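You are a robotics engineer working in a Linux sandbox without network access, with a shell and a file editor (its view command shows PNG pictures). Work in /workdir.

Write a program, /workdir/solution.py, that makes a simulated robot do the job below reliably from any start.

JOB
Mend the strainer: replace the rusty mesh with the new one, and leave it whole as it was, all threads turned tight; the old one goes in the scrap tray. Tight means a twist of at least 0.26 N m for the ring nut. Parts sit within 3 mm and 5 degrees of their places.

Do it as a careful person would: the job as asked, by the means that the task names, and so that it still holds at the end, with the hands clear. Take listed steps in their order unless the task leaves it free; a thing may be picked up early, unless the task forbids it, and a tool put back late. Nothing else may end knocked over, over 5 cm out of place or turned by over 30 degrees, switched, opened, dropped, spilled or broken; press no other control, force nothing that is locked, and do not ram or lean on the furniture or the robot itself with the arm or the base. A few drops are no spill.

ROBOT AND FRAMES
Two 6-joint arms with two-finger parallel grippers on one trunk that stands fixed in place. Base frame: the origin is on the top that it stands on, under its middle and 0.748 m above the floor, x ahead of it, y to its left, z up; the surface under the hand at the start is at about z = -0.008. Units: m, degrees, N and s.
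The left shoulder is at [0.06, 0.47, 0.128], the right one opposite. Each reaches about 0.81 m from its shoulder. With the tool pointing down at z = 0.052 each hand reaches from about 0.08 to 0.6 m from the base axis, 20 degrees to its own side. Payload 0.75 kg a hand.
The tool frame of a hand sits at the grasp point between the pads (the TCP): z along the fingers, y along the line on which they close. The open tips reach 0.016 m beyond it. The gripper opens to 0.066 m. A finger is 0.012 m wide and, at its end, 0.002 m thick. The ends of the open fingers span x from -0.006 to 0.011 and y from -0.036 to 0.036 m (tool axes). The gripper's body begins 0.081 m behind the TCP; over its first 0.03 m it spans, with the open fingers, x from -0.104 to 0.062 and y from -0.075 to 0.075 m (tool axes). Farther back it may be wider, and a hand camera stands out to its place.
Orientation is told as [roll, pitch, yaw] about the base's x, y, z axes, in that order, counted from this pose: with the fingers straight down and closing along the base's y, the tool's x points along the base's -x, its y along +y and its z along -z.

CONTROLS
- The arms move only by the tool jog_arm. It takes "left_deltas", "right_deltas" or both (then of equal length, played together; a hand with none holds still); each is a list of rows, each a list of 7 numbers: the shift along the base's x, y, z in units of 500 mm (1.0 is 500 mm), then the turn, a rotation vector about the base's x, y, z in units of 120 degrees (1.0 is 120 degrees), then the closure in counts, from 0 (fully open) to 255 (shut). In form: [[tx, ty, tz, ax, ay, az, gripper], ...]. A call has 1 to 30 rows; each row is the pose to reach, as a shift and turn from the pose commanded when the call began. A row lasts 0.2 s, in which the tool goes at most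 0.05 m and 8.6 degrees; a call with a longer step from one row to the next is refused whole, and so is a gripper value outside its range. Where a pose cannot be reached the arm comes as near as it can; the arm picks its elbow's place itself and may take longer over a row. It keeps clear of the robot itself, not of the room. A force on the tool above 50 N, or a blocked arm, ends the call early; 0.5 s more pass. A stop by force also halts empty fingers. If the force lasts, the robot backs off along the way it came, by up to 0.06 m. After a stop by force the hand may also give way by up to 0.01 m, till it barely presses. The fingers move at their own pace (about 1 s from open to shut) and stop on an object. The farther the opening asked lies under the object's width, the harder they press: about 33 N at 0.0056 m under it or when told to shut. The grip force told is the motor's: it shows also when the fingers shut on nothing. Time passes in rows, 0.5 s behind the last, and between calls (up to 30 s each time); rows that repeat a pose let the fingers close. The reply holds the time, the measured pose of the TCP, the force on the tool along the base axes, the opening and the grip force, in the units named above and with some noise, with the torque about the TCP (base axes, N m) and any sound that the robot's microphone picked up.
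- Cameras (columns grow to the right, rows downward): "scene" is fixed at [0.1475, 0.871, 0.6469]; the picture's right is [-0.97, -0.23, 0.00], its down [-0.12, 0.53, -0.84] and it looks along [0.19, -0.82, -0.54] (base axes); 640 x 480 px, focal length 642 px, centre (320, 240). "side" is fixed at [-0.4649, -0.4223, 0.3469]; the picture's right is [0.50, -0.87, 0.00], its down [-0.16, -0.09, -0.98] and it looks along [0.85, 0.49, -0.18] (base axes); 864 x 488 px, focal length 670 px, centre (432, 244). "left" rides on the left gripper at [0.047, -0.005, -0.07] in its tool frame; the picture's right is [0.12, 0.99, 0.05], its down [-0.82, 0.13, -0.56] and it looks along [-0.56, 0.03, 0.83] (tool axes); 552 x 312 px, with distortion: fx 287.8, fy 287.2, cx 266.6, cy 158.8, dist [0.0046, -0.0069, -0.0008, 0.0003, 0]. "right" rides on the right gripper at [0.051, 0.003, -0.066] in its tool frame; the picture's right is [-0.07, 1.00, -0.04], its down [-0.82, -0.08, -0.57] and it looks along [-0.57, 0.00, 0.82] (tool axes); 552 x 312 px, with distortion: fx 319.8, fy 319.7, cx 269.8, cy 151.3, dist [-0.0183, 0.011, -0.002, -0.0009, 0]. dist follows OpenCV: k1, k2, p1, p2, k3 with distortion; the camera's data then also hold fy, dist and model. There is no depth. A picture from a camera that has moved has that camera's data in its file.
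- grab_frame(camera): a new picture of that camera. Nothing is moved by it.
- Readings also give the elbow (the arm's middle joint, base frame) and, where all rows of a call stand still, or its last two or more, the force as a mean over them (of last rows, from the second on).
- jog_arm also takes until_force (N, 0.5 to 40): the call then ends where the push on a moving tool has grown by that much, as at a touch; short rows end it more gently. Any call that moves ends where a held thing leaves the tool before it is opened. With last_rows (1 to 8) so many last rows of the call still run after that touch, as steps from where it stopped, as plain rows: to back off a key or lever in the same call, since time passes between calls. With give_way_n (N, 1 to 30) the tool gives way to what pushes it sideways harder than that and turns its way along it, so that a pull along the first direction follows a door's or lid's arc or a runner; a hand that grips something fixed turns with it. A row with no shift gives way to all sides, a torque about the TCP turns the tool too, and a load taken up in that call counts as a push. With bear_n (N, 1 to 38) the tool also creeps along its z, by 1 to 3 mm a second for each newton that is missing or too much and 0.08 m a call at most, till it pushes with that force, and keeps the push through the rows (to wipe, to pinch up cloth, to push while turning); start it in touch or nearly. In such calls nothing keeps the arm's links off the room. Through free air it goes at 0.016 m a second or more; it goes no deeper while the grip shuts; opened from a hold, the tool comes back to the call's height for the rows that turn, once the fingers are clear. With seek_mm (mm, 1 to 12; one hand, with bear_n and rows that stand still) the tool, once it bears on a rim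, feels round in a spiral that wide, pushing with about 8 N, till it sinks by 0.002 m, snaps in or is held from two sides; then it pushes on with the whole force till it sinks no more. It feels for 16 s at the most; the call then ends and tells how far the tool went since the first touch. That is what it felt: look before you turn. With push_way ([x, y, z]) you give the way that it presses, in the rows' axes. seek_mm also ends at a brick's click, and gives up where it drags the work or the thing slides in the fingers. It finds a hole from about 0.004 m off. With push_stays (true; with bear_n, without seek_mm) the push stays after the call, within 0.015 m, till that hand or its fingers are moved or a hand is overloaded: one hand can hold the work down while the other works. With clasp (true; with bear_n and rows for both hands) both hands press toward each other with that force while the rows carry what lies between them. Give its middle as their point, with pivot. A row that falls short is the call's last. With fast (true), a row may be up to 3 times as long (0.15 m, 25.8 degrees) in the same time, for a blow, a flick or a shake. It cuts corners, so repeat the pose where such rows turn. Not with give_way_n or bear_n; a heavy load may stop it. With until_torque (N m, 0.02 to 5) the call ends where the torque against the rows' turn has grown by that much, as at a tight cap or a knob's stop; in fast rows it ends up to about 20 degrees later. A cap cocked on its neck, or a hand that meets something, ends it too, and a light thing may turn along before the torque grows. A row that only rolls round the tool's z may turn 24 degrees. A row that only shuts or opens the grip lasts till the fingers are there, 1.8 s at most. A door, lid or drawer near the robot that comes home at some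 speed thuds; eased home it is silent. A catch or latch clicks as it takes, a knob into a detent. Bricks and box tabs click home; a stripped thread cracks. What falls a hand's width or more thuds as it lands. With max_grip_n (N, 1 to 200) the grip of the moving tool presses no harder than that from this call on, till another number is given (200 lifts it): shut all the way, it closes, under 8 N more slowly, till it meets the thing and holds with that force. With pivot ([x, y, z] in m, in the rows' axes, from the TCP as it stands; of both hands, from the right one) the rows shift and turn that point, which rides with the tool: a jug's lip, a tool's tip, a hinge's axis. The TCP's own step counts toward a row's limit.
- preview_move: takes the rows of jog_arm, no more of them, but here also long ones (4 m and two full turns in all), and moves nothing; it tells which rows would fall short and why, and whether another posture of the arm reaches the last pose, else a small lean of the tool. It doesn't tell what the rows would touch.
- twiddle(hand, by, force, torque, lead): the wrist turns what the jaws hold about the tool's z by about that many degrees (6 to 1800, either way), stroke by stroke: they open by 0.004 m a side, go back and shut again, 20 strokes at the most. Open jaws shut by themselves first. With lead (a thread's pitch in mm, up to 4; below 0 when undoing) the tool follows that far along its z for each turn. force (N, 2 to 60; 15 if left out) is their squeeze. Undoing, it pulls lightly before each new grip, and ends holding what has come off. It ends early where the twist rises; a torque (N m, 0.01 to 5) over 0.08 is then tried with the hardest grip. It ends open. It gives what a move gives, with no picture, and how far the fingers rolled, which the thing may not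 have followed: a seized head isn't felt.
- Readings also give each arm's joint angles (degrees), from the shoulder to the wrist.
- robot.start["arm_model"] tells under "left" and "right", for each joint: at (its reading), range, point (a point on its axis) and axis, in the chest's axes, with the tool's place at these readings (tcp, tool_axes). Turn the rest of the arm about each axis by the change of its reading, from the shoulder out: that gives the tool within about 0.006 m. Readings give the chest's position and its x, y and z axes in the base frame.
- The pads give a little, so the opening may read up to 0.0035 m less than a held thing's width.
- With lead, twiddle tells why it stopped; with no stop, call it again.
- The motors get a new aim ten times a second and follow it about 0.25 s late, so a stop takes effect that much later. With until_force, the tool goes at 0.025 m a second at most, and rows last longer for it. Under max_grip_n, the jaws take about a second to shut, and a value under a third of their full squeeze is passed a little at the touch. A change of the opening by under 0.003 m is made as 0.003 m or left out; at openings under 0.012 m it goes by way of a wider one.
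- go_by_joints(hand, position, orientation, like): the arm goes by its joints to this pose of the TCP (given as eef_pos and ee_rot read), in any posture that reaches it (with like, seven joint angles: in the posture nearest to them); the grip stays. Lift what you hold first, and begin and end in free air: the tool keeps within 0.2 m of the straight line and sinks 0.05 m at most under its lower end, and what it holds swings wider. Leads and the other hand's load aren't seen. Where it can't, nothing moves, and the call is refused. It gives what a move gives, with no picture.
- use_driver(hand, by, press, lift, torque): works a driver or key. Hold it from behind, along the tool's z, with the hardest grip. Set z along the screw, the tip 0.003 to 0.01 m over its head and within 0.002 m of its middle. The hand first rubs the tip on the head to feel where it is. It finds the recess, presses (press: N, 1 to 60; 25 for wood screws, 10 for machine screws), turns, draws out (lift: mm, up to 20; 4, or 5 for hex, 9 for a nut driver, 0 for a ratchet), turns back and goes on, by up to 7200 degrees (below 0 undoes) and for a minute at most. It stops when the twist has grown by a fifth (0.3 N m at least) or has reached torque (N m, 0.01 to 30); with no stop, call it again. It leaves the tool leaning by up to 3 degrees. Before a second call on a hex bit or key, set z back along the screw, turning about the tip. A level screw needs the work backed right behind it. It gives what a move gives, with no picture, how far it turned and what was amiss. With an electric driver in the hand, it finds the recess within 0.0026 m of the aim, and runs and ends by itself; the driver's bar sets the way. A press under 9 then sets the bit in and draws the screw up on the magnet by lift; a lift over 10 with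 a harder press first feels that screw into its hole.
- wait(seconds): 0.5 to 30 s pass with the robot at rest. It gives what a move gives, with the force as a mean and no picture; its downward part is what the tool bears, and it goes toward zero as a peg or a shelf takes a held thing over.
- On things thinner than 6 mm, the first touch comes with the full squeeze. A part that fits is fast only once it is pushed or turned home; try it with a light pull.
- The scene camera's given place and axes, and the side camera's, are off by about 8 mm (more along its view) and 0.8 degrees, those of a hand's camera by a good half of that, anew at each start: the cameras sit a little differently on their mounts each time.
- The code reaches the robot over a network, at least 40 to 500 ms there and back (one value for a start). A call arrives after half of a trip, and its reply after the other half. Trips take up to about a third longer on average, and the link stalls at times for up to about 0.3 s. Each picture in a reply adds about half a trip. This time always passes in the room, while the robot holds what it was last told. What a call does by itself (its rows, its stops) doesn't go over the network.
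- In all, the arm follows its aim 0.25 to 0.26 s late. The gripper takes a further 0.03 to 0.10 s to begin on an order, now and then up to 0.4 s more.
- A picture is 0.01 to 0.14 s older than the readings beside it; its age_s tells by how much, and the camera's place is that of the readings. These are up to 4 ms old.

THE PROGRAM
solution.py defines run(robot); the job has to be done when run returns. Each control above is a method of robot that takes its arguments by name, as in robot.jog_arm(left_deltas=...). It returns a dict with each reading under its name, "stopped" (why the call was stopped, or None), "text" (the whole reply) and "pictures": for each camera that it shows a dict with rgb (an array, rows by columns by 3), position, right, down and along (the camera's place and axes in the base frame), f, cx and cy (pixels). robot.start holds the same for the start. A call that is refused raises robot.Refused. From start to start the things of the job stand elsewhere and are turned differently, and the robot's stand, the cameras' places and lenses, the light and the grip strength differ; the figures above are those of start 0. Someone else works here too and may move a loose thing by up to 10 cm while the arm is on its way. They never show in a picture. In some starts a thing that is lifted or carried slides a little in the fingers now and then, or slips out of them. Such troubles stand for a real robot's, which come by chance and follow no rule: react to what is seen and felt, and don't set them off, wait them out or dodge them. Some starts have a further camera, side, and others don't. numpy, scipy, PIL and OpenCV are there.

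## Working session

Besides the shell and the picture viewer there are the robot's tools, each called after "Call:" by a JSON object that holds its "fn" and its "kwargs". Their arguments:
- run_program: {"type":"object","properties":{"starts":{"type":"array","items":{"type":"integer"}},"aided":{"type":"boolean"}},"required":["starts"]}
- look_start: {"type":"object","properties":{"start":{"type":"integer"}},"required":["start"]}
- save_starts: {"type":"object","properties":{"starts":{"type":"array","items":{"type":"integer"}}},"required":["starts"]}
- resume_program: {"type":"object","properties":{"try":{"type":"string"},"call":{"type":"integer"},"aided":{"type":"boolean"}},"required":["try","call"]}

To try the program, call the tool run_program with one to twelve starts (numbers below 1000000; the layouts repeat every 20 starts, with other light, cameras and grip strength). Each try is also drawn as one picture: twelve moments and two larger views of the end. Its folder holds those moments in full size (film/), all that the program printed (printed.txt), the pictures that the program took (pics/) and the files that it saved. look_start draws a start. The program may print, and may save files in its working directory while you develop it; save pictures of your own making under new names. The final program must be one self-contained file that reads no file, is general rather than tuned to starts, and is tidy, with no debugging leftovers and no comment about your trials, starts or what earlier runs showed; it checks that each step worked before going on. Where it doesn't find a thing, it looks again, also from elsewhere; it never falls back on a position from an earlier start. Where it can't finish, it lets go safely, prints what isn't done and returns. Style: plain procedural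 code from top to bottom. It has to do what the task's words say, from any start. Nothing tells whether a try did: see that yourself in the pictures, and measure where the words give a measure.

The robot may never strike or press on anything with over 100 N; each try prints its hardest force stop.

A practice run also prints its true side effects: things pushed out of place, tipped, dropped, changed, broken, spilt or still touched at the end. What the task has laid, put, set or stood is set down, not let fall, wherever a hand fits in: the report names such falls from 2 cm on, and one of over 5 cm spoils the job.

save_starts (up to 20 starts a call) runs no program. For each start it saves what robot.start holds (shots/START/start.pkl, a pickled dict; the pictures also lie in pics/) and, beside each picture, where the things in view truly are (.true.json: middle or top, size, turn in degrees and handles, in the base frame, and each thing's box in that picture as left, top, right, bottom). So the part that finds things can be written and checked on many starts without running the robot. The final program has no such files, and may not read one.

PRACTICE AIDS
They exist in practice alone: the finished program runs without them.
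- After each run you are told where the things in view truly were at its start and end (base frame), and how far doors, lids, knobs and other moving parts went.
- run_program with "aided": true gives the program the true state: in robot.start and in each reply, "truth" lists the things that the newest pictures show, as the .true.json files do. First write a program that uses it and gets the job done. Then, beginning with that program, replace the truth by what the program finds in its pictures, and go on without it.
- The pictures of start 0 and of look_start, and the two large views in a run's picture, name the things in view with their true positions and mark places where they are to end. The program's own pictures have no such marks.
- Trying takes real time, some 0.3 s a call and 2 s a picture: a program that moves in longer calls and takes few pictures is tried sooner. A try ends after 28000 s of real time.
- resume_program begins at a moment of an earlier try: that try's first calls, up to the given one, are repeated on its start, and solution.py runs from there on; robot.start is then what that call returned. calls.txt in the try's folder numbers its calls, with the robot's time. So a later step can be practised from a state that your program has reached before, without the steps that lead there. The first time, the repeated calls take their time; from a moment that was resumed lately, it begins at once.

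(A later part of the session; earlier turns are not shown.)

Call:
{"fn": "run_program", "kwargs": {"starts": [525,526,527,528,529,530,531,532,533,534,535,536]}}

```text
start 525: the program ran to its end; ended at 943 s after 723 calls; force stops 0; side effects: none; picture: runs/079_start525/film.png
truly, at the start (base frame, m): new mesh middle [0.122, -0.185, 0.028], turned 155.0 degrees; swirl plug middle [0.2, 0.042, 0.105], turned -102.0 degrees; strainer bowl middle [0.2, 0.042, 0.098], turned -102.0 degrees; ring nut middle [0.2, 0.042, 0.057], turned -102.0 degrees; drain knob middle [0.2, 0.042, 0.142], turned -102.0 degrees; rusty mesh middle [0.2, 0.042, 0.074], turned -102.0 degrees; scrap top [0.28, -0.145, 0.005], turned 17.0 degrees; scrap tray middle [0.28, -0.145, 0.012], turned 17.0 degrees; strainer head middle [0.2, 0.042, 0.031], turned -102.0 degrees; strainer board middle [0.263, 0.028, -0.003], turned -102.0 degrees; teal t-shirt middle [0.506, -0.204, 0.025], its own corners (two of the hem, then the upper outer ends) [[0.585, -0.216, -0.006], [0.512, -0.209, -0.006], [0.479, -0.097, -0.006], [0.543, -0.291, -0.006]], the middle of its top edge [0.429, -0.163, -0.002], 20% lying open; strainer leaflet middle [0.584, 0.165, 0.125], turned -106.0 degrees; folded teal t-shirt middle [0.41, -0.473, 0.028], turned 78.0 degrees; folded teal t-shirt middle [0.409, -0.468, 0.007], turned 77.0 degrees; linen tray middle [0.41, -0.47, -0.001], turned 78.0 degrees
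truly, at the end (base frame, m): new mesh middle [0.191, 0.06, 0.074], turned 61.0 degrees; swirl plug middle [0.191, 0.06, 0.105], turned -104.0 degrees; strainer bowl middle [0.191, 0.06, 0.098], turned -89.0 degrees; ring nut middle [0.191, 0.06, 0.057], turned -52.0 degrees; drain knob middle [0.191, 0.06, 0.142], turned -89.0 degrees; rusty mesh middle [0.28, -0.136, 0.032], turned 149.0 degrees; scrap top [0.279, -0.144, 0.005], turned 17.0 degrees; scrap tray middle [0.279, -0.144, 0.012], turned 17.0 degrees; folded teal t-shirt middle [0.41, -0.473, 0.028], turned 78.0 degrees; folded teal t-shirt middle [0.409, -0.468, 0.007], turned 77.0 degrees; linen tray middle [0.41, -0.47, -0.001], turned 78.0 degrees; strainer head middle [0.191, 0.06, 0.031], turned -103.0 degrees; teal t-shirt middle [0.506, -0.204, 0.025], its own corners (two of the hem, then the upper outer ends) [[0.585, -0.216, -0.006], [0.512, -0.209, -0.006], [0.479, -0.097, -0.006], [0.543, -0.291, -0.006]], the middle of its top edge [0.429, -0.163, -0.002], 20% lying open; strainer board middle [0.263, 0.029, -0.003], turned -102.0 degrees; strainer leaflet middle [0.584, 0.165, 0.125], turned -106.0 degrees
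The ring nut is tightened with 0.54 N m.

start 526: the program ran to its end; ended at 984 s after 684 calls; force stops 0; side effects: none; picture: runs/079_start526/film.png
truly, at the start (base frame, m): new mesh middle [0.178, -0.024, 0.031], turned -104.0 degrees; swirl plug middle [0.236, 0.073, 0.107], turned -76.0 degrees; strainer bowl middle [0.236, 0.073, 0.101], turned -76.0 degrees; ring nut middle [0.236, 0.073, 0.06], turned -76.0 degrees; drain knob middle [0.236, 0.073, 0.145], turned -76.0 degrees; rusty mesh middle [0.236, 0.073, 0.077], turned -76.0 degrees; scrap top [0.267, -0.151, 0.007], turned 50.0 degrees; scrap tray middle [0.267, -0.151, 0.014], turned 50.0 degrees; strainer head middle [0.236, 0.073, 0.033], turned -76.0 degrees; strainer board middle [0.292, 0.062, -0.001], turned -90.0 degrees; strainer leaflet middle [0.592, 0.289, 0.128], turned -93.0 degrees; teal t-shirt middle [0.58, -0.11, 0.027], its own corners (two of the hem, then the upper outer ends) [[0.659, -0.105, -0.003], [0.587, -0.114, -0.003], [0.53, -0.012, -0.004], [0.636, -0.186, -0.004]], the middle of its top edge [0.496, -0.088, 0.0], 20% lying open
truly, at the end (base frame, m): new mesh middle [0.234, 0.078, 0.077], turned -120.0 degrees; swirl plug middle [0.234, 0.078, 0.107], turned -87.0 degrees; strainer bowl middle [0.234, 0.078, 0.101], turned -80.0 degrees; ring nut middle [0.234, 0.078, 0.06], turned -22.0 degrees; drain knob middle [0.234, 0.078, 0.145], turned -80.0 degrees; rusty mesh middle [0.267, -0.149, 0.035], turned 161.0 degrees; scrap top [0.266, -0.15, 0.007], turned 50.0 degrees; scrap tray middle [0.266, -0.15, 0.014], turned 50.0 degrees; strainer head middle [0.234, 0.078, 0.033], turned -78.0 degrees; strainer board middle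 [0.291, 0.063, -0.001], turned -90.0 degrees; folded teal t-shirt middle [0.546, -0.394, 0.03], turned 91.0 degrees; folded teal t-shirt middle [0.544, -0.389, 0.009], turned 90.0 degrees; strainer leaflet middle [0.592, 0.289, 0.128], turned -93.0 degrees; linen tray middle [0.546, -0.391, 0.001], turned 90.0 degrees
The ring nut is tightened with 0.56 N m.

start 527: the program ran to its end; ended at 986 s after 759 calls; force stops 0; side effects: none; picture: runs/079_start527/film.png
truly, at the start (base frame, m): new mesh middle [0.131, -0.065, 0.033], turned -40.0 degrees; swirl plug middle [0.205, 0.088, 0.11], turned -102.0 degrees; strainer bowl middle [0.205, 0.088, 0.103], turned -102.0 degrees; ring nut middle [0.205, 0.088, 0.062], turned -102.0 degrees; drain knob middle [0.205, 0.088, 0.147], turned -102.0 degrees; rusty mesh middle [0.205, 0.088, 0.079], turned -102.0 degrees; scrap top [0.311, -0.107, 0.01], turned 92.0 degrees; scrap tray middle [0.311, -0.107, 0.017], turned 92.0 degrees; strainer head middle [0.205, 0.088, 0.036], turned -102.0 degrees; strainer board middle [0.259, 0.076, 0.002], turned -91.0 degrees; strainer leaflet middle [0.534, 0.332, 0.13], turned -91.0 degrees; teal t-shirt middle [0.544, -0.102, 0.03], its own corners (two of the hem, then the upper outer ends) [[0.623, -0.098, -0.001], [0.551, -0.105, -0.001], [0.496, -0.003, -0.001], [0.598, -0.179, -0.001]], the middle of its top edge [0.46, -0.078, 0.003], 20% lying open
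truly, at the end (base frame, m): new mesh middle [0.199, 0.093, 0.079], turned -80.0 degrees; swirl plug middle [0.198, 0.092, 0.11], turned -109.0 degrees; strainer bowl middle [0.199, 0.093, 0.103], turned -108.0 degrees; ring nut middle [0.199, 0.093, 0.062], turned -41.0 degrees; drain knob middle [0.199, 0.093, 0.147], turned -108.0 degrees; rusty mesh middle [0.311, -0.105, 0.037], turned 148.0 degrees; scrap top [0.311, -0.105, 0.01], turned 92.0 degrees; strainer head middle [0.199, 0.093, 0.036], turned -107.0 degrees; scrap tray middle [0.311, -0.105, 0.017], turned 92.0 degrees; strainer board middle [0.259, 0.077, 0.002], turned -91.0 degrees; strainer leaflet middle [0.534, 0.332, 0.13], turned -91.0 degrees; folded teal t-shirt middle [0.504, -0.385, 0.033], turned 90.0 degrees; folded teal t-shirt middle [0.503, -0.38, 0.012], turned 89.0 degrees; linen tray middle [0.504, -0.382, 0.004], turned 89.0 degrees
The ring nut is tightened with 0.62 N m.

start 528: the program ran to its end; ended at 1121 s after 781 calls; force stops 0; side effects: none; picture: runs/079_start528/film.png
truly, at the start (base frame, m): new mesh middle [0.106, -0.172, 0.03], turned 66.0 degrees; swirl plug middle [0.171, -0.037, 0.107], turned -83.0 degrees; strainer bowl middle [0.171, -0.037, 0.1], turned -83.0 degrees; ring nut middle [0.171, -0.037, 0.059], turned -83.0 degrees; drain knob middle [0.171, -0.037, 0.144], turned -83.0 degrees; rusty mesh middle [0.171, -0.037, 0.076], turned -83.0 degrees; scrap top [0.24, -0.212, 0.007], turned -80.0 degrees; folded teal t-shirt middle [0.536, -0.446, 0.03], turned 97.0 degrees; folded teal t-shirt middle [0.534, -0.441, 0.009], turned 96.0 degrees; linen tray middle [0.536, -0.443, 0.001], turned 96.0 degrees;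 scrap tray middle [0.24, -0.212, 0.014], turned -80.0 degrees; strainer leaflet middle [0.511, 0.221, 0.127], turned -88.0 degrees; teal t-shirt middle [0.541, -0.16, 0.027], its own corners (two of the hem, then the upper outer ends) [[0.619, -0.147, -0.004], [0.548, -0.163, -0.004], [0.481, -0.068, -0.004], [0.604, -0.231, -0.004]], the middle of its top edge [0.455, -0.147, 0.0], 20% lying open
truly, at the end (base frame, m): new mesh middle [0.172, -0.05, 0.076], turned -14.0 degrees; swirl plug middle [0.172, -0.05, 0.107], turned -88.0 degrees; strainer bowl middle [0.172, -0.05, 0.1], turned -91.0 degrees; ring nut middle [0.173, -0.05, 0.059], turned -56.0 degrees; drain knob middle [0.172, -0.05, 0.144], turned -91.0 degrees; rusty mesh middle [0.237, -0.199, 0.034], turned 146.0 degrees; scrap top [0.24, -0.214, 0.007], turned -80.0 degrees; scrap tray middle [0.24, -0.214, 0.014], turned -80.0 degrees; strainer leaflet middle [0.511, 0.221, 0.127], turned -88.0 degrees; strainer head middle [0.173, -0.05, 0.033], turned -90.0 degrees; strainer board middle [0.236, -0.021, -0.001], turned -83.0 degrees; folded teal t-shirt middle [0.536, -0.446, 0.03], turned 97.0 degrees; folded teal t-shirt middle [0.534, -0.441, 0.009], turned 96.0 degrees; linen tray middle [0.536, -0.443, 0.001], turned 96.0 degrees; teal t-shirt middle [0.541, -0.16, 0.027], its own corners (two of the hem, then the upper outer ends) [[0.619, -0.147, -0.004], [0.548, -0.163, -0.004], [0.481, -0.068, -0.004], [0.604, -0.231, -0.004]], the middle of its top edge [0.455, -0.147, 0.0], 20% lying open
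The ring nut is tightened with 0.51 N m.

start 529: the program ran to its end; ended at 975 s after 784 calls; force stops 0; side effects: none; picture: runs/079_start529/film.png
truly, at the start (base frame, m): new mesh middle [0.05, -0.106, 0.01], turned 77.0 degrees; swirl plug middle [0.21, 0.035, 0.11], turned -97.0 degrees; strainer bowl middle [0.21, 0.035, 0.103], turned -97.0 degrees; ring nut middle [0.21, 0.035, 0.062], turned -97.0 degrees; drain knob middle [0.21, 0.035, 0.147], turned -97.0 degrees; rusty mesh middle [0.21, 0.035, 0.079], turned -97.0 degrees; scrap top [0.235, -0.152, 0.01], turned 161.0 degrees; scrap tray middle [0.235, -0.152, 0.017], turned 161.0 degrees; strainer head middle [0.21, 0.035, 0.036], turned -97.0 degrees; strainer board middle [0.265, 0.021, 0.002], turned -103.0 degrees; strainer leaflet middle [0.582, 0.117, 0.13], turned -99.0 degrees; teal t-shirt middle [0.505, -0.213, 0.03], its own corners (two of the hem, then the upper outer ends) [[0.583, -0.227, -0.001], [0.511, -0.218, -0.001], [0.479, -0.106, -0.001], [0.541, -0.301, -0.001]], the middle of its top edge [0.428, -0.172, 0.003], 20% lying open; folded teal t-shirt middle [0.405, -0.482, 0.033], turned 78.0 degrees; folded teal t-shirt middle [0.405, -0.476, 0.012], turned 76.0 degrees; linen tray middle [0.406, -0.479, 0.004], turned 77.0 degrees
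truly, at the end (base frame, m): new mesh middle [0.207, 0.047, 0.079], turned -80.0 degrees; swirl plug middle [0.206, 0.046, 0.11], turned -108.0 degrees; strainer bowl middle [0.207, 0.046, 0.103], turned -101.0 degrees; ring nut middle [0.207, 0.046, 0.062], turned -45.0 degrees; drain knob middle [0.207, 0.046, 0.147], turned -101.0 degrees; rusty mesh middle [0.229, -0.142, 0.037], turned 162.0 degrees; scrap top [0.236, -0.151, 0.01], turned 161.0 degrees; scrap tray middle [0.236, -0.151, 0.017], turned 161.0 degrees; folded teal t-shirt middle [0.405, -0.482, 0.033], turned 78.0 degrees; folded teal t-shirt middle [0.405, -0.476, 0.012], turned 76.0 degrees; linen tray middle [0.406, -0.479, 0.004], turned 77.0 degrees; strainer head middle [0.207, 0.046, 0.036], turned -100.0 degrees; teal t-shirt middle [0.505, -0.213, 0.03], its own corners (two of the hem, then the upper outer ends) [[0.583, -0.227, -0.001], [0.511, -0.218, -0.001], [0.479, -0.106, -0.001], [0.541, -0.301, -0.001]], the middle of its top edge [0.428, -0.172, 0.003], 20% lying open; strainer board middle [0.265, 0.022, 0.002], turned -103.0 degrees
The ring nut is tightened with 0.58 N m.

start 530: the program ran to its end; ended at 1001 s after 741 calls; force stops 0; side effects: none; picture: runs/079_start530/film.png
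truly, at the start (base frame, m): new mesh middle [0.241, -0.088, 0.026], turned 146.0 degrees; swirl plug middle [0.22, 0.069, 0.102], turned -92.0 degrees; strainer bowl middle [0.22, 0.069, 0.096], turned -92.0 degrees; ring nut middle [0.22, 0.069, 0.054], turned -92.0 degrees; drain knob middle [0.22, 0.069, 0.139], turned -92.0 degrees; rusty mesh middle [0.22, 0.069, 0.072], turned -92.0 degrees; scrap top [0.351, -0.09, 0.002], turned -129.0 degrees; scrap tray middle [0.351, -0.09, 0.009], turned -129.0 degrees; strainer head middle [0.22, 0.069, 0.028], turned -92.0 degrees; strainer board middle [0.274, 0.079, -0.006], turned -82.0 degrees; strainer leaflet middle [0.512, 0.371, 0.123], turned -78.0 degrees; teal t-shirt middle [0.583, -0.054, 0.022], its own corners (two of the hem, then the upper outer ends) [[0.661, -0.038, -0.009], [0.59, -0.056, -0.009], [0.52, 0.037, -0.009], [0.648, -0.122, -0.009]], the middle of its top edge [0.497, -0.043, -0.005], 20% lying open
truly, at the end (base frame, m): new mesh middle [0.212, 0.08, 0.072], turned -153.0 degrees; swirl plug middle [0.212, 0.08, 0.102], turned -109.0 degrees; strainer bowl middle [0.212, 0.08, 0.096], turned -102.0 degrees; ring nut middle [0.212, 0.08, 0.054], turned -44.0 degrees; drain knob middle [0.212, 0.08, 0.139], turned -102.0 degrees; rusty mesh middle [0.351, -0.087, 0.03], turned 144.0 degrees; scrap top [0.35, -0.089, 0.002], turned -129.0 degrees; strainer head middle [0.212, 0.08, 0.028], turned -100.0 degrees; strainer leaflet middle [0.512, 0.371, 0.123], turned -78.0 degrees; strainer board middle [0.274, 0.08, -0.006], turned -82.0 degrees; scrap tray middle [0.35, -0.089, 0.009], turned -129.0 degrees; folded teal t-shirt middle [0.586, -0.34, 0.025], turned 99.0 degrees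; folded teal t-shirt middle [0.584, -0.335, 0.004], turned 97.0 degrees
Trouble: the strainer is not where it was.
The ring nut is tightened with 0.46 N m.

start 531: the program ran to its end; ended at 1153 s after 875 calls; force stops 0; side effects: none; picture: runs/079_start531/film.png
truly, at the start (base frame, m): new mesh middle [0.111, -0.169, 0.03], turned 177.0 degrees; swirl plug middle [0.207, -0.016, 0.106], turned -88.0 degrees; strainer bowl middle [0.207, -0.016, 0.1], turned -88.0 degrees; ring nut middle [0.207, -0.016, 0.058], turned -88.0 degrees; drain knob middle [0.207, -0.016, 0.143], turned -88.0 degrees; rusty mesh middle [0.207, -0.016, 0.076], turned -88.0 degrees; scrap top [0.28, -0.202, 0.006], turned 89.0 degrees; strainer head middle [0.207, -0.016, 0.032], turned -88.0 degrees; strainer board middle [0.258, -0.019, -0.002], turned -101.0 degrees; scrap tray middle [0.28, -0.202, 0.013], turned 89.0 degrees; teal t-shirt middle [0.506, -0.245, 0.026], its own corners (two of the hem, then the upper outer ends) [[0.585, -0.256, -0.005], [0.512, -0.25, -0.005], [0.477, -0.139, -0.005], [0.545, -0.331, -0.005]], the middle of its top edge [0.428, -0.207, -0.001], 20% lying open; strainer leaflet middle [0.591, 0.085, 0.127], turned -102.0 degrees; folded teal t-shirt middle [0.416, -0.517, 0.029], turned 80.0 degrees; folded teal t-shirt middle [0.415, -0.511, 0.008], turned 78.0 degrees; linen tray middle [0.416, -0.514, 0.0], turned 79.0 degrees
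truly, at the end (base frame, m): new mesh middle [0.214, -0.033, 0.076], turned 93.0 degrees; swirl plug middle [0.214, -0.034, 0.106], turned -92.0 degrees; strainer bowl middle [0.214, -0.033, 0.1], turned -90.0 degrees; ring nut middle [0.214, -0.033, 0.058], turned -28.0 degrees; drain knob middle [0.214, -0.033, 0.143], turned -90.0 degrees; rusty mesh middle [0.282, -0.2, 0.034], turned 143.0 degrees; scrap top [0.28, -0.203, 0.006], turned 89.0 degrees; scrap tray middle [0.28, -0.203, 0.013], turned 89.0 degrees; folded teal t-shirt middle [0.416, -0.517, 0.029], turned 80.0 degrees; folded teal t-shirt middle [0.415, -0.511, 0.008], turned 78.0 degrees; linen tray middle [0.416, -0.514, 0.0], turned 79.0 degrees; strainer head middle [0.214, -0.033, 0.032], turned -90.0 degrees; teal t-shirt middle [0.506, -0.245, 0.026], its own corners (two of the hem, then the upper outer ends) [[0.585, -0.256, -0.005], [0.512, -0.25, -0.005], [0.477, -0.139, -0.005], [0.545, -0.331, -0.005]], the middle of its top edge [0.428, -0.207, -0.001], 20% lying open; strainer board middle [0.258, -0.02, -0.002], turned -101.0 degrees
The ring nut is tightened with 0.55 N m.

start 532: the program ran to its end; ended at 1096 s after 824 calls; force stops 0; side effects: none; picture: runs/079_start532/film.png
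truly, at the start (base frame, m): new mesh middle [0.016, -0.094, 0.009], turned -100.0 degrees; swirl plug middle [0.158, 0.03, 0.109], turned -101.0 degrees; strainer bowl middle [0.158, 0.03, 0.103], turned -101.0 degrees; ring nut middle [0.158, 0.03, 0.062], turned -101.0 degrees; drain knob middle [0.158, 0.03, 0.146], turned -101.0 degrees; rusty mesh middle [0.158, 0.03, 0.079], turned -101.0 degrees; scrap top [0.233, -0.163, 0.009], turned 79.0 degrees; scrap tray middle [0.233, -0.163, 0.016], turned 79.0 degrees; strainer head middle [0.158, 0.03, 0.035], turned -101.0 degrees; strainer board middle [0.222, 0.017, 0.001], turned -101.0 degrees; teal t-shirt middle [0.471, -0.208, 0.029], its own corners (two of the hem, then the upper outer ends) [[0.549, -0.218, -0.001], [0.477, -0.213, -0.002], [0.441, -0.102, -0.002], [0.51, -0.294, -0.002]], the middle of its top edge [0.392, -0.17, 0.002], 20% lying open; strainer leaflet middle [0.553, 0.122, 0.13], turned -101.0 degrees; folded teal t-shirt middle [0.381, -0.48, 0.032], turned 80.0 degrees; folded teal t-shirt middle [0.381, -0.474, 0.011], turned 78.0 degrees; linen tray middle [0.381, -0.477, 0.003], turned 79.0 degrees
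truly, at the end (base frame, m): new mesh middle [0.157, 0.037, 0.079], turned 123.0 degrees; swirl plug middle [0.157, 0.037, 0.109], turned -110.0 degrees; strainer bowl middle [0.157, 0.037, 0.103], turned -76.0 degrees; ring nut middle [0.157, 0.037, 0.062], turned -20.0 degrees; drain knob middle [0.157, 0.037, 0.146], turned -69.0 degrees; rusty mesh middle [0.233, -0.155, 0.037], turned 164.0 degrees; scrap top [0.233, -0.162, 0.009], turned 79.0 degrees; scrap tray middle [0.233, -0.162, 0.016], turned 79.0 degrees; folded teal t-shirt middle [0.381, -0.48, 0.032], turned 80.0 degrees; folded teal t-shirt middle [0.381, -0.474, 0.011], turned 78.0 degrees; linen tray middle [0.381, -0.477, 0.003], turned 79.0 degrees; teal t-shirt middle [0.471, -0.208, 0.029], its own corners (two of the hem, then the upper outer ends) [[0.549, -0.218, -0.001], [0.477, -0.213, -0.002], [0.441, -0.102, -0.002], [0.51, -0.294, -0.002]], the middle of its top edge [0.392, -0.17, 0.002], 20% lying open; strainer head middle [0.157, 0.037, 0.035], turned -102.0 degrees; strainer board middle [0.222, 0.019, 0.001], turned -101.0 degrees; strainer leaflet middle [0.553, 0.122, 0.13], turned -101.0 degrees
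The ring nut is tightened with 0.41 N m.

start 533: the program ran to its end; ended at 819 s after 670 calls; force stops 0; side effects: none; picture: runs/079_start533/film.png
truly, at the start (base frame, m): new mesh middle [0.098, 0.081, 0.031], turned 114.0 degrees; swirl plug middle [0.163, 0.027, 0.107], turned -101.0 degrees; strainer bowl middle [0.163, 0.027, 0.101], turned -101.0 degrees; ring nut middle [0.163, 0.027, 0.06], turned -101.0 degrees; drain knob middle [0.163, 0.027, 0.144], turned -101.0 degrees; rusty mesh middle [0.163, 0.027, 0.077], turned -101.0 degrees; scrap top [0.198, -0.122, 0.007], turned -160.0 degrees; scrap tray middle [0.198, -0.122, 0.014], turned -160.0 degrees; strainer leaflet middle [0.55, 0.176, 0.128], turned -102.0 degrees; strainer head middle [0.163, 0.027, 0.033], turned -101.0 degrees; strainer board middle [0.232, 0.026, -0.001], turned -101.0 degrees; teal t-shirt middle [0.478, -0.202, 0.027], its own corners (two of the hem, then the upper outer ends) [[0.556, -0.213, -0.003], [0.484, -0.207, -0.004], [0.449, -0.095, -0.004], [0.516, -0.288, -0.004]], the middle of its top edge [0.4, -0.162, 0.0], 20% lying open
truly, at the end (base frame, m): new mesh middle [0.159, 0.038, 0.077], turned -77.0 degrees; swirl plug middle [0.159, 0.038, 0.107], turned -102.0 degrees; strainer bowl middle [0.159, 0.038, 0.101], turned -101.0 degrees; ring nut middle [0.159, 0.038, 0.06], turned -40.0 degrees; drain knob middle [0.159, 0.038, 0.144], turned -101.0 degrees; rusty mesh middle [0.196, -0.111, 0.035], turned 164.0 degrees; scrap top [0.198, -0.122, 0.007], turned -160.0 degrees; folded teal t-shirt middle [0.385, -0.472, 0.03], turned 79.0 degrees; folded teal t-shirt middle [0.385, -0.467, 0.009], turned 78.0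 degrees; scrap tray middle [0.198, -0.122, 0.014], turned -160.0 degrees; linen tray middle [0.386, -0.469, 0.001], turned 79.0 degrees; teal t-shirt middle [0.478, -0.202, 0.027], its own corners (two of the hem, then the upper outer ends) [[0.556, -0.213, -0.003], [0.484, -0.207, -0.004], [0.449, -0.095, -0.004], [0.516, -0.288, -0.004]], the middle of its top edge [0.4, -0.162, 0.0], 20% lying open; strainer head middle [0.159, 0.038, 0.033], turned -102.0 degrees; strainer board middle [0.231, 0.027, -0.001], turned -102.0 degrees; strainer leaflet middle [0.55, 0.176, 0.128], turned -102.0 degrees
The ring nut is tightened with 0.42 N m.

start 534: the program ran to its end; ended at 913 s after 653 calls; force stops 0; side effects: none; picture: runs/079_start534/film.png
truly, at the start (base frame, m): new mesh middle [0.189, -0.121, 0.029], turned -48.0 degrees; swirl plug middle [0.288, -0.043, 0.105], turned -100.0 degrees; strainer bowl middle [0.288, -0.043, 0.099], turned -100.0 degrees; ring nut middle [0.288, -0.043, 0.058], turned -100.0 degrees; drain knob middle [0.288, -0.043, 0.143], turned -100.0 degrees; rusty mesh middle [0.288, -0.043, 0.075], turned -100.0 degrees; scrap top [0.384, -0.211, 0.005], turned 159.0 degrees; strainer head middle [0.288, -0.043, 0.031], turned -100.0 degrees; scrap tray middle [0.384, -0.211, 0.012], turned 159.0 degrees; strainer board middle [0.343, -0.019, -0.003], turned -93.0 degrees; teal t-shirt middle [0.619, -0.209, 0.025], its own corners (two of the hem, then the upper outer ends) [[0.698, -0.209, -0.005], [0.626, -0.213, -0.005], [0.576, -0.108, -0.006], [0.669, -0.289, -0.006]], the middle of its top edge [0.537, -0.182, -0.002], 20% lying open; folded teal t-shirt middle [0.566, -0.491, 0.028],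 turned 87.0 degrees; folded teal t-shirt middle [0.565, -0.485, 0.007], turned 86.0 degrees; linen tray middle [0.566, -0.488, -0.001], turned 87.0 degrees; strainer leaflet middle [0.657, 0.209, 0.126], turned -94.0 degrees
truly, at the end (base frame, m): new mesh middle [0.276, -0.055, 0.075], turned -33.0 degrees; swirl plug middle [0.277, -0.055, 0.105], turned -102.0 degrees; strainer bowl middle [0.277, -0.055, 0.099], turned -21.0 degrees; ring nut middle [0.277, -0.055, 0.058], turned 31.0 degrees; drain knob middle [0.277, -0.055, 0.143], turned -21.0 degrees; rusty mesh middle [0.381, -0.207, 0.033], turned 55.0 degrees; scrap top [0.383, -0.212, 0.005], turned 159.0 degrees; scrap tray middle [0.383, -0.212, 0.012], turned 159.0 degrees; strainer head middle [0.277, -0.055, 0.031], turned -97.0 degrees; strainer board middle [0.342, -0.02, -0.003], turned -93.0 degrees; folded teal t-shirt middle [0.566, -0.491, 0.028], turned 87.0 degrees
The ring nut is tightened with 0.41 N m.

start 535: the program ran to its end; ended at 912 s after 670 calls; force stops 0; side effects: none; picture: runs/079_start535/film.png
truly, at the start (base frame, m): new mesh middle [0.097, -0.242, 0.033], turned -20.0 degrees; swirl plug middle [0.169, -0.026, 0.11], turned -98.0 degrees; strainer bowl middle [0.169, -0.026, 0.103], turned -98.0 degrees; ring nut middle [0.169, -0.026, 0.062], turned -98.0 degrees; drain knob middle [0.169, -0.026, 0.147], turned -98.0 degrees; rusty mesh middle [0.169, -0.026, 0.079], turned -98.0 degrees; scrap top [0.278, -0.201, 0.01], turned 101.0 degrees; teal t-shirt middle [0.492, -0.249, 0.03], its own corners (two of the hem, then the upper outer ends) [[0.571, -0.256, -0.001], [0.498, -0.254, -0.001], [0.457, -0.145, -0.001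], [0.535, -0.333, -0.001]], the middle of its top edge [0.412, -0.214, 0.003], 20% lying open; folded teal t-shirt middle [0.414, -0.525, 0.033], turned 82.0 degrees; scrap tray middle [0.278, -0.201, 0.017], turned 101.0 degrees; folded teal t-shirt middle [0.413, -0.519, 0.012], turned 81.0 degrees; linen tray middle [0.414, -0.522, 0.004], turned 82.0 degrees; strainer leaflet middle [0.554, 0.178, 0.13], turned -100.0 degrees; strainer board middle [0.233, -0.035, 0.002], turned -98.0 degrees
truly, at the end (base frame, m): new mesh middle [0.174, -0.038, 0.079], turned -105.0 degrees; swirl plug middle [0.174, -0.038, 0.11], turned -109.0 degrees; strainer bowl middle [0.174, -0.038, 0.103], turned -105.0 degrees; ring nut middle [0.174, -0.038, 0.062], turned -41.0 degrees; drain knob middle [0.174, -0.038, 0.147], turned -105.0 degrees; rusty mesh middle [0.273, -0.199, 0.037], turned 139.0 degrees; scrap top [0.278, -0.201, 0.01], turned 101.0 degrees; scrap tray middle [0.278, -0.201, 0.017], turned 101.0 degrees; folded teal t-shirt middle [0.414, -0.525, 0.033], turned 82.0 degrees; strainer head middle [0.174, -0.038, 0.036], turned -107.0 degrees; teal t-shirt middle [0.492, -0.249, 0.03], its own corners (two of the hem, then the upper outer ends) [[0.571, -0.256, -0.001], [0.498, -0.254, -0.001], [0.457, -0.145, -0.001], [0.535, -0.333, -0.001]], the middle of its top edge [0.412, -0.214, 0.003], 20% lying open; folded teal t-shirt middle [0.413, -0.519, 0.012], turned 81.0 degrees; linen tray middle [0.414, -0.522, 0.004], turned 82.0 degrees; strainer board middle [0.233, -0.036, 0.002], turned -98.0 degrees; strainer leaflet middle [0.554, 0.178, 0.13], turned -100.0 degrees
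The ring nut is tightened with 0.42 N m.

start 536: the program ran to its end; ended at 941 s after 694 calls; force stops 0; side effects: none; picture: runs/079_start536/film.png
truly, at the start (base frame, m): new mesh middle [0.137, 0.047, 0.028], turned 162.0 degrees; swirl plug middle [0.204, 0.078, 0.105], turned -79.0 degrees; strainer bowl middle [0.204, 0.078, 0.098], turned -79.0 degrees; ring nut middle [0.204, 0.078, 0.057], turned -79.0 degrees; drain knob middle [0.204, 0.078, 0.142], turned -79.0 degrees; rusty mesh middle [0.204, 0.078, 0.074], turned -79.0 degrees; scrap top [0.274, -0.08, 0.005], turned -174.0 degrees; strainer leaflet middle [0.499, 0.396, 0.125], turned -73.0 degrees; strainer board middle [0.267, 0.091, -0.003], turned -79.0 degrees; strainer head middle [0.204, 0.078, 0.031], turned -79.0 degrees
truly, at the end (base frame, m): new mesh middle [0.197, 0.088, 0.074], turned -155.0 degrees; swirl plug middle [0.197, 0.088, 0.105], turned -85.0 degrees; strainer bowl middle [0.198, 0.088, 0.098], turned -83.0 degrees; ring nut middle [0.198, 0.087, 0.057], turned -27.0 degrees; drain knob middle [0.198, 0.088, 0.142], turned -83.0 degrees; rusty mesh middle [0.274, -0.073, 0.032], turned 151.0 degrees; scrap top [0.274, -0.08, 0.005], turned -174.0 degrees; strainer head middle [0.198, 0.087, 0.031], turned -84.0 degrees; strainer leaflet middle [0.499, 0.396, 0.125], turned -73.0 degrees; strainer board middle [0.267, 0.091, -0.003], turned -79.0 degrees; scrap tray middle [0.274, -0.08, 0.012], turned -174.0 degrees; folded teal t-shirt middle [0.598, -0.313, 0.028], turned 101.0 degrees
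The ring nut is tightened with 0.66 N m.
```

```bash
cd /workdir; ls runs/079_start532; cat runs/079_start532/printed.txt; ls xp; for f in kb.py kn.py kd.py; do echo "== $f"; head -20 $f; done; grep -n -i "knob" v3_knoboff/g_job.py v3_knoboff/c_shapes.py | head -30; grep -l -i knob xp/* 
```

```text
calls.txt
film
film.png
pics
printed.txt
solution.py
The ring nut is tightened with 0.41 N m.
drops.py
fine.py
inject.py
jolt1.py
jolt2.py
jolt3.py
jolt4.py
jolt5.py
jolt_state.py
knob1.py
kon.py
noise.py
prev.py
rescrew.py
seat1.py
seat2.py
seat3.py
seat4.py
seat5.py
seat6.py
seat7.py
seat8.py
seat9.py
shift.py
tight1.py
tight2.py
== kb.py
exec(open('/workdir/v3/pre.py').read())
np.set_printoptions(precision=2)
L=load(sys.argv[1]); ims=[]
for i in map(int,sys.argv[2].split(',')):
    l=L[i]; v=restore(l); h=l['hand']
    k=track(v,{'knob':-12},S.head[h]+146*UP,np.eye(3),(1.5,1.5,1,.01,.01,.01))
    im=big(v.picture['rgb'],1.7); draw(im,outline(v,{'knob':-12},k.origin,k.axes)[1],(0,255,0),1.7,1.5); ims.append(label(im,'%d %.2f'%(i,k.score)))
mont(ims,2)
== kn.py
exec(open('/workdir/v3/pre.py').read())
n=0
for d in sorted(sum([glob.glob('runs/%s_*/log.pkl'%r) for r in sys.argv[1:]],[])):
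    L=pickle.load(open(d,'rb')); last=0; o=[]; n+=1
    for i,l in enumerate(L):
        T={t['name'][-4:]:t for t in l['truth'] or []}
        if 'knob' in T and 'bowl' in T and T['bowl']['tilt']<20:
            r=wrap(T['knob']['yaw']-T['bowl']['yaw'])
            if abs(r-last)>1.5: o.append('L%d M%d %s %+.0f'%(i,l['move'],'/'.join(l['tag'].split('/')[:3]),r)); last=r
    if o: print(d[5:-8],o)
print(n)
== kd.py
exec(open('/workdir/v3/pre.py').read())
np.set_printoptions(precision=2)
SHAPES['cap']=dict(rims=[(23.3,13.4,200),(21.6,16.2,200),(23.8,0,200),(23.8,12,200)],flanks=[],solids=[(23.2,0,13.4),(21.6,12,16.2)])
def meas(l):
    v=restore(l); h=l['hand']
    k=track(v,{'cap':-12},S.head[h]+146*UP,np.eye(3),(1,1,.7,.01,.01,.01))
    r=track(v,{'ring':-10},S.head[h]+(S.stack['ring']+10)*UP,np.eye(3),(1.5,1.5,1,.01,.01,.01))
    y=v.tool[:,1]*[1,1,0]
    return wrist(h),(k.origin-r.origin)@y,(v.tool.T@(k.origin-v.tcp))[1],(v.tool.T@(r.origin-v.tcp))[1]
if __name__=='__main__':
  L=load(sys.argv[1]); last=None
  for i,l in enumerate(L):
    t=l['tag']
    if 'grip_ring/swivel' in t: print('\n   T%d w%.0f e %.2f'%(i,*meas(l)[:2]))
    elif 'centre_bowl' in t:
        m=meas(l)
        if 'swivel' in t: print('| w%.0f'%m[0],end=' ')
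        print(('[%.2f k%.2f r%.2f]'%m[1:] if l['width']<50 else '%.2f'%m[1]).replace('0.','.'),end=' ')
v3_knoboff/g_job.py:96:    S.stack = stack_of("ring", "bowl", "knob")
v3_knoboff/g_job.py:213:        (set_aside, worker, "knob", 135, ("ring", "bowl")),
v3_knoboff/g_job.py:223:        (fit_part, worker, "knob", ("ring", "bowl", "knob")),
v3_knoboff/c_shapes.py:12:    "knob": dict(rims=[(24.1, 12.1, 48), (21.6, 16.2, 48), (24.1, -0.5, 48)], flanks=[(24.1, 0, 12, 4)],
v3_knoboff/c_shapes.py:15:SEATS = {"head": 0, "neck": 0, "post": 0, "mesh": 46, "plug": 93, "bowl": 50, "ring": 46.8, "knob": 134}
v3_knoboff/c_shapes.py:30:    "knob": part("knob", "red", 24, 16, 18.5, 46.8, WIDE, 32, [17], 9, 28),
xp/knob1.py
xp/kon.py
xp/seat2.py
xp/seat4.py
xp/tight1.py
xp/tight2.py
```

View /workdir/runs/079_start532/film.png

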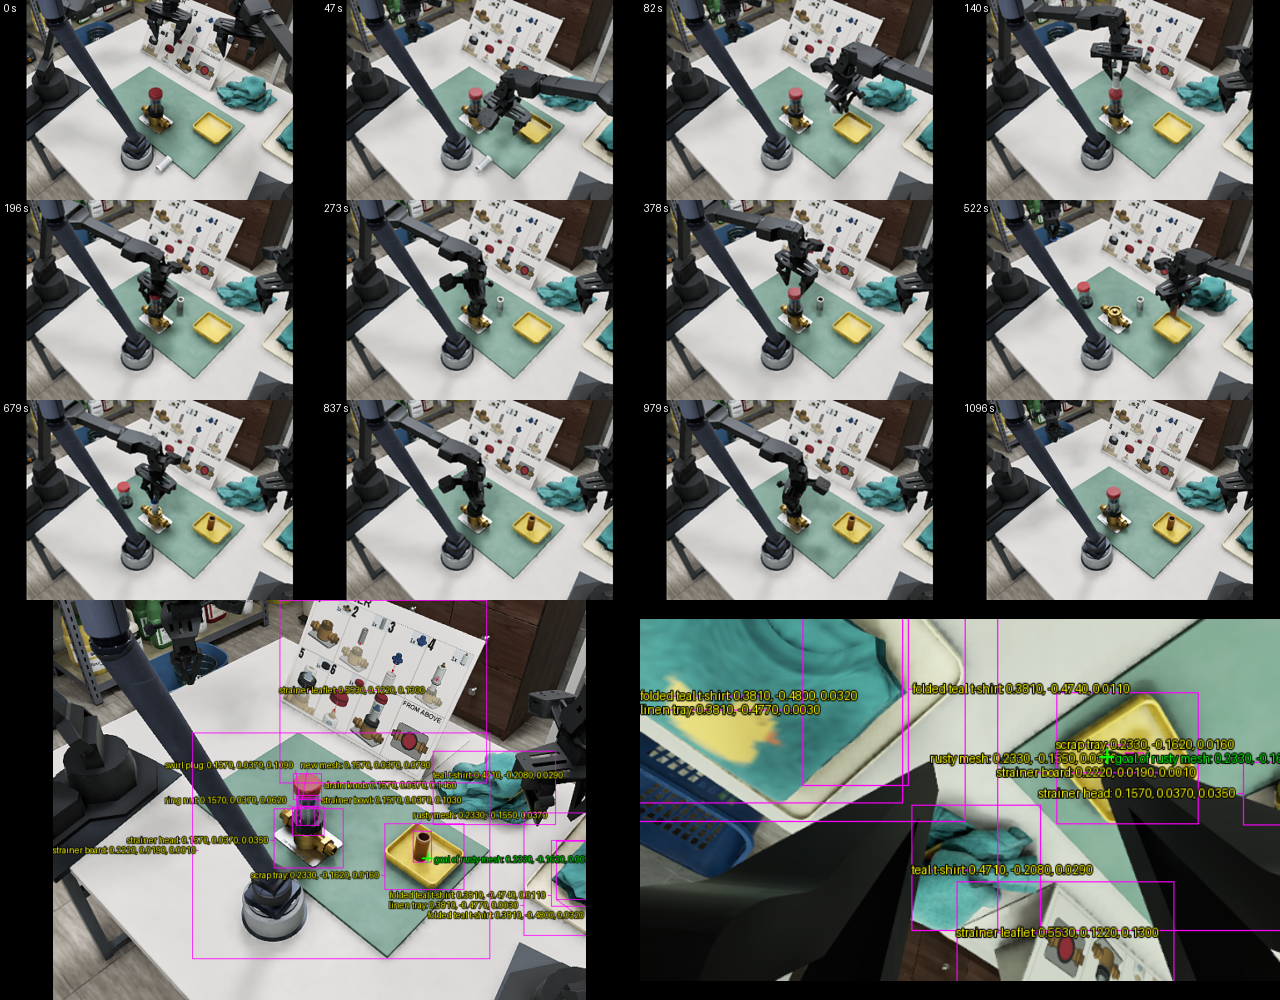

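```bash
cd /workdir && cat xp/knob1.py | head -40; echo ======; cat xp/kon.py | head -20; echo ======; sed -n 208,226p v3_knoboff/g_job.py; echo ======; for d in runs/0*; do if grep -q "$(sed -n 3p xp/knob1.py | cut -c1-40 | sed 's/[][*.]/./g')" $d/solution.py 2>/dev/null; then echo $d; fi; done | head -5; echo ======; cat runs/079_start530/printed.txt; head -3 runs/079_start530/calls.txt | cut -c1-200; grep -n "wait" runs/079_start530/calls.txt | cut -c1-200; ls runs/079_start530/pics | wc -l; cat pm.py
```

```text
def yaws(hand):
    look(hand); r,h,b,k=[TRUTH[n]['yaw'] for n in ('ring nut','strainer head','strainer bowl','drain knob')]
    return 'h%d r%d b%d k%d'%(h,wrap(r-h),wrap(b-h),wrap(k-b))
def clear_hands():
    hand=S.worker; R=head_stance(hand,180)
    glide(hand,S.head[hand]+180*UP,posture(yaw_of(tool_axes(hand))),10)
    come_over(hand,180,R); hover(hand,146,R,0.9); rest(hand)
    print('w',grip(hand,0),place(hand)-S.head[hand],yaws(hand)); bear(hand,8)
    for way,n,lim in ((-1,24,0.32),(1,22,0.5),(-1,30,0.5)):
        o=[]
        for k in range(n):
            roll(hand,way*1.5,2); o.append('%.0f:%.2f %s'%(wrist(hand),twist(hand),yaws(hand) if k%2 or abs(twist(hand))>.12 else ''))
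            if abs(twist(hand))>lim: break
        print(' | '.join(o))
    raise SystemError
======

def yaws(hand):
    look(hand); r,h,b=[TRUTH[n] for n in ('ring nut','strainer head','drain knob')]
    return 'r%d h%d k%d'%(wrap(r['yaw']-h['yaw']),h['yaw'],wrap(b['yaw']-h['yaw']))
def grip_ring(hand,start):
    slacken(hand); roll(hand,start-wrist(hand))
    R=posture(yaw_of(tool_axes(hand))); hover(hand,86,R,0.9)
    feel(hand,S.head[hand]+70*UP,R,5,1.5); z=(place(hand)-S.head[hand]); F=support(hand)
    print('touch',z,F,'w',grip(hand,0),'F',support(hand),yaws(hand))
def leave_ring(hand):
    slacken(hand); grip(hand,WIDE); glide(hand,place(hand)+8*UP,tool_axes(hand))
def _run(robot):
    begin(robot)
    attempt(survey,'left'); hand='left' if S.head['left'][1]>10 else 'right'
    take_turn(hand); find_head(hand); R=head_stance(hand,180,WIDE); come_over(hand,180,R); hover(hand,120,R,1.2); hover(hand,92,R,1.2)
    grip_ring(hand,-100); bear_down(hand,16); o=[]
    for k in range(5): roll(hand,8,2,np.clip((support(hand)-16)/3,-2,2)); o.append('%.2f/%.0f/%.1f'%(twist(hand),support(hand),opening(hand)))
    print('undo',*o,yaws(hand)); slacken(hand); roll(hand,60); print(twist(hand),opening(hand),yaws(hand)); leave_ring(hand)
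    grip_ring(hand,100); bear_down(hand,12); o=[]; hi=0
    for k in range(40):
======
    begin(robot)
    attempt(survey, "right")
    attempt(survey, "left")
    worker = min(HANDS, key=lambda hand: stretch(hand, S.head[hand]))
    steps = [
        (set_aside, worker, "knob", 135, ("ring", "bowl")),
        (unscrew, worker),
        (set_aside, worker, "bowl", 115, ("neck", "mesh", "plug")),
        (draw_plug,),
        (pull_apart,),
        (scrap,),
        (fit_part, "right", "new mesh", ("neck", "mesh")),
        (fit_part, "left", "plug", ("neck", "mesh", "plug")),
        (fit_part, worker, "bowl", ("ring", "bowl")),
        (screw, worker),
        (fit_part, worker, "knob", ("ring", "bowl", "knob")),
    ]
    for step in steps:
        attempt(*step)
======
runs/071_start416
======
Trouble: the strainer is not where it was.
The ring nut is tightened with 0.46 N m.
1 3.6 s jog_arm
2 7.1 s jog_arm
3 7.3 s grab_frame
446:446 632.7 s wait
270
import sys,glob,cv2,numpy as np,json
d=sys.argv[1]; a,b=map(int,sys.argv[2].split('-')); s=float(sys.argv[3]); cols=int(sys.argv[4]); step=int(sys.argv[5]) if len(sys.argv)>5 else 1
ims=[]
for f in sorted(glob.glob('runs/%s/pics/*.png'%d),key=lambda f:int(f.split('/')[-1].split('_')[0])):
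    n=int(f.split('/')[-1].split('_')[0])
    if a<=n<=b:
        im=cv2.resize(cv2.imread(f),(int(552*s),int(312*s)),interpolation=cv2.INTER_AREA); j=json.load(open(f[:-4]+'.json'))
        cv2.putText(im,f.split('/')[-1][:-4]+' %.0f %.0f %.0f'%tuple(1000*np.array(j['position'])),(3,14),0,0.45,(0,255,255),1); ims.append(im)
ims=ims[::step]
while len(ims)%cols: ims.append(ims[0]*0)
cv2.imwrite('/tmp/m.png',np.vstack([np.hstack(ims[i:i+cols]) for i in range(0,len(ims),cols)]))
```

```bash
cd /workdir && cat runs/071_start416/out.txt | tail -6 | cut -c1-1100; echo; sed -n 425,462p runs/079_start530/calls.txt | tr '\n' ';'; echo; awk 'NR<=446 && /grab_frame/' runs/079_start530/calls.txt | wc -l; ls runs/079_start530/pics | head -6; grep -n -B14 -A8 "is not where it was" solution.py
```

```text
#10 clear_hands t 952.20 L 0 M 0
w 46.40 [ -0.1  -0.6 144.4] h-82 r47 b14 k10
79:0.02  | 78:0.04 h-82 r47 b13 k9 | 76:0.06  | 74:0.09 h-82 r47 b13 k6 | 73:0.04  | 72:0.04 h-82 r47 b11 k5 | 70:0.07  | 69:0.09 h-82 r47 b11 k2 | 67:0.07  | 65:0.09 h-82 r47 b10 k0 | 64:0.07  | 63:0.08 h-82 r47 b10 k-3 | 61:0.05  | 60:0.08 h-82 r47 b9 k-5 | 58:0.10  | 56:0.05 h-82 r47 b8 k-7 | 55:0.07  | 53:0.09 h-82 r47 b8 k-10 | 52:0.05  | 50:0.07 h-82 r47 b7 k-12 | 49:0.06  | 48:0.06 h-82 r47 b7 k-15 | 46:0.07  | 44:0.06 h-82 r47 b6 k-18
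45:-0.07  | 47:-0.07 h-82 r47 b7 k-16 | 48:-0.08  | 50:-0.05 h-82 r47 b9 k-15 | 51:-0.05  | 53:-0.05 h-82 r47 b10 k-13 | 54:-0.05  | 56:-0.07 h-82 r47 b10 k-10 | 57:-0.09  | 58:-0.07 h-82 r47 b11 k-8 | 60:-0.08  | 62:-0.07 h-82 r47 b11 k-5 | 63:-0.07  | 65:-0.08 h-82 r47 b13 k-4 | 66:-0.03  | 67:-0.07 h-82 r47 b15 k-3 | 69:-0.06  | 70:-0.07 h-82 r47 b16 k-1 | 72:-0.09  | 73:-0.12 h-82 r47 b17 k1 | 75:-0.10  | 76:-0.09 h-82 r47 b18 k2
76:0.08  | 75:0.04 h-82 r47 b18 k1 | 73:0.08  | 72:0.08 h-82 r47 b18 k-2 | 70:0.08  | 69:0.06 h-82 r47 b17 k-4 | 67:0.04  | 66:0.07 h-82 r47 b16 k-6 | 64:0.09  | 63:0.10 h-82 r47 b15 k-8 | 61:0.05  | 60:0.10 h-82 r47 b13 k-10 | 58:0.09  | 56:0.07 h-82 r47 b11 k-10 | 55:0.05  | 53:0.05 h-82 r47 b8 k-11 | 52:0.03  | 50:0.01 h-82 r47 b5 k-11 | 49:0.04  | 48:-0.01 h-82 r47 b2 k-10 | 46:0.05  | 45:0.03 h-82 r47 b-1 k-10 | 43:0.04  | 42:0.03 h-82 r47 b-4 k-11 | 40:0.10  | 39:0.09 h-82 r47 b-7 k-10 | 37:0.04  | 35:0.06 h-82 r47 b-9 k-12 | 34:0.06  | 33:0.07 h-82 r47 b-11 k-12
END 

425 605.4 s jog_arm;426 605.6 s grab_frame;427 607.7 s jog_arm;428 607.9 s grab_frame;429 608.5 s grab_frame;430 611.1 s jog_arm;431 613.6 s jog_arm;432 613.8 s grab_frame;433 616.1 s jog_arm;434 618.5 s jog_arm;435 620.1 s jog_arm;436 620.3 s grab_frame;437 622.1 s jog_arm;438 622.3 s grab_frame;439 624.0 s jog_arm;440 625.2 s jog_arm;441 626.3 s jog_arm;442 627.4 s jog_arm;443 628.5 s jog_arm;444 629.6 s jog_arm;445 629.8 s grab_frame;446 632.7 s wait;447 634.8 s jog_arm;448 635.0 s grab_frame;449 637.8 s jog_arm;450 639.5 s jog_arm;451 639.7 s grab_frame;452 642.0 s jog_arm;453 644.3 s jog_arm;454 645.8 s jog_arm;455 646.0 s grab_frame;456 647.8 s jog_arm;457 648.9 s jog_arm;458 650.0 s jog_arm;459 650.2 s grab_frame;460 652.0 s jog_arm;461 653.1 s jog_arm;462 654.2 s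 jog_arm;
94
000_left.json
000_left.png
000_right.json
000_right.png
000_scene.json
000_scene.png
1047-    ray = fit.origin + pivot * fit.axes[:, 2] - view.eye
1048-    return [track(view, fit.stack, fit.origin + step * ray / norm(ray), fit.axes, (1.7, 1.7, 2, 2.5, 2.5, 0.01), pivot) for step in range(-18, 19, 3)]
1049-
1050-
1051-def follow(view, name, fit, reach):
1052-    """Refresh the pose of a loose part, which has to be within this reach of where it was."""
1053-    pivot, squat = PARTS[name].height / 2, name == "plug"
1054-    spread = (2, 2, 0.5 if squat else 2.5, 0.5, 0.5, 0.01) if stands(fit) else (2.5, 2, 2, 3, 2.5 if squat else 0.5, 0.01)
1055-    places = scan(view, fit.stack, fit.origin, fit.axes, 20) + [(1, fit.origin, fit.axes)]
1056-    fits = close_fits(view, fit.stack, places, spread, pivot, SEEN if stands(fit) else FAINT)
1057-    found = max(fits, key=lambda other: other.score - norm(other.origin - fit.origin) / 300, default=None)
1058-    if found and not stands(fit) and not squat:
1059-        found = best(other for other in along_ray(view, found, pivot) if other.score > DIM)
1060-    if not found or norm((found.origin - fit.origin)[:2]) > reach:
1061:        raise Trouble("the %s is not where it was" % name)
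1062-    return found
1063-
1064-
1065-def note_head(view, fit):
1066-    """Take over the head's place, for both hands if it has moved far, and, as it stands upright, the lean of the hand."""
1067-    hand, level = view.hand, turn_onto(fit.axes[:, 2], UP)
1068-    swing = about_z(outward(hand, view.tcp))
1069-    S.lean[hand] = swing.T @ level @ swing @ S.lean[hand]
--
1083-        turned = track(view, S.stack, rough.origin, rough.axes, spread, 60)
1084-        if turned.score > fit.score + 0.015:
1085-            return turned
1086-    return fit
1087-
1088-
1089-def sight_head(view, spread=(2.5, 2.5, 1.5, 0.3, 0.3, 2.5)):
1090-    """Refresh the head's place, unless the hand's load hides it."""
1091-    seen = judge(view, S.stack, S.head[view.hand], about_z(S.heading[view.hand])).seen
1092-    if seen > 0.11:
1093-        fit = fit_head(view, spread)
1094-        if fit.score > min(SEEN, seen):
1095-            note_head(view, fit)
1096-        elif seen > 0.25:
1097:            raise Trouble("the strainer is not where it was")
1098-
1099-
1100-def detect_head(view):
1101-    """The strainer anywhere in a picture: by its knob, or else by its round parts."""
1102-    hand = view.hand
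1103-    if S.stage == WHOLE:
1104-        _, _, sizes, middles = cv2.connectedComponentsWithStats(coloured(view, "red").astype(np.uint8))
1105-        spots = spots_at(view, middles, floor(hand) + 146)
```

```bash
cd /workdir && python3 pm.py 079_start530 91-98 0.62 4
```

```text
Traceback (most recent call last):
  File "/workdir/pm.py", line 11, in <module>
    cv2.imwrite('/tmp/m.png',np.vstack([np.hstack(ims[i:i+cols]) for i in range(0,len(ims),cols)]))
                             ~~~~~~~~~^^^^^^^^^^^^^^^^^^^^^^^^^^^^^^^^^^^^^^^^^^^^^^^^^^^^^^^^^^^^
ValueError: need at least one array to concatenate
```

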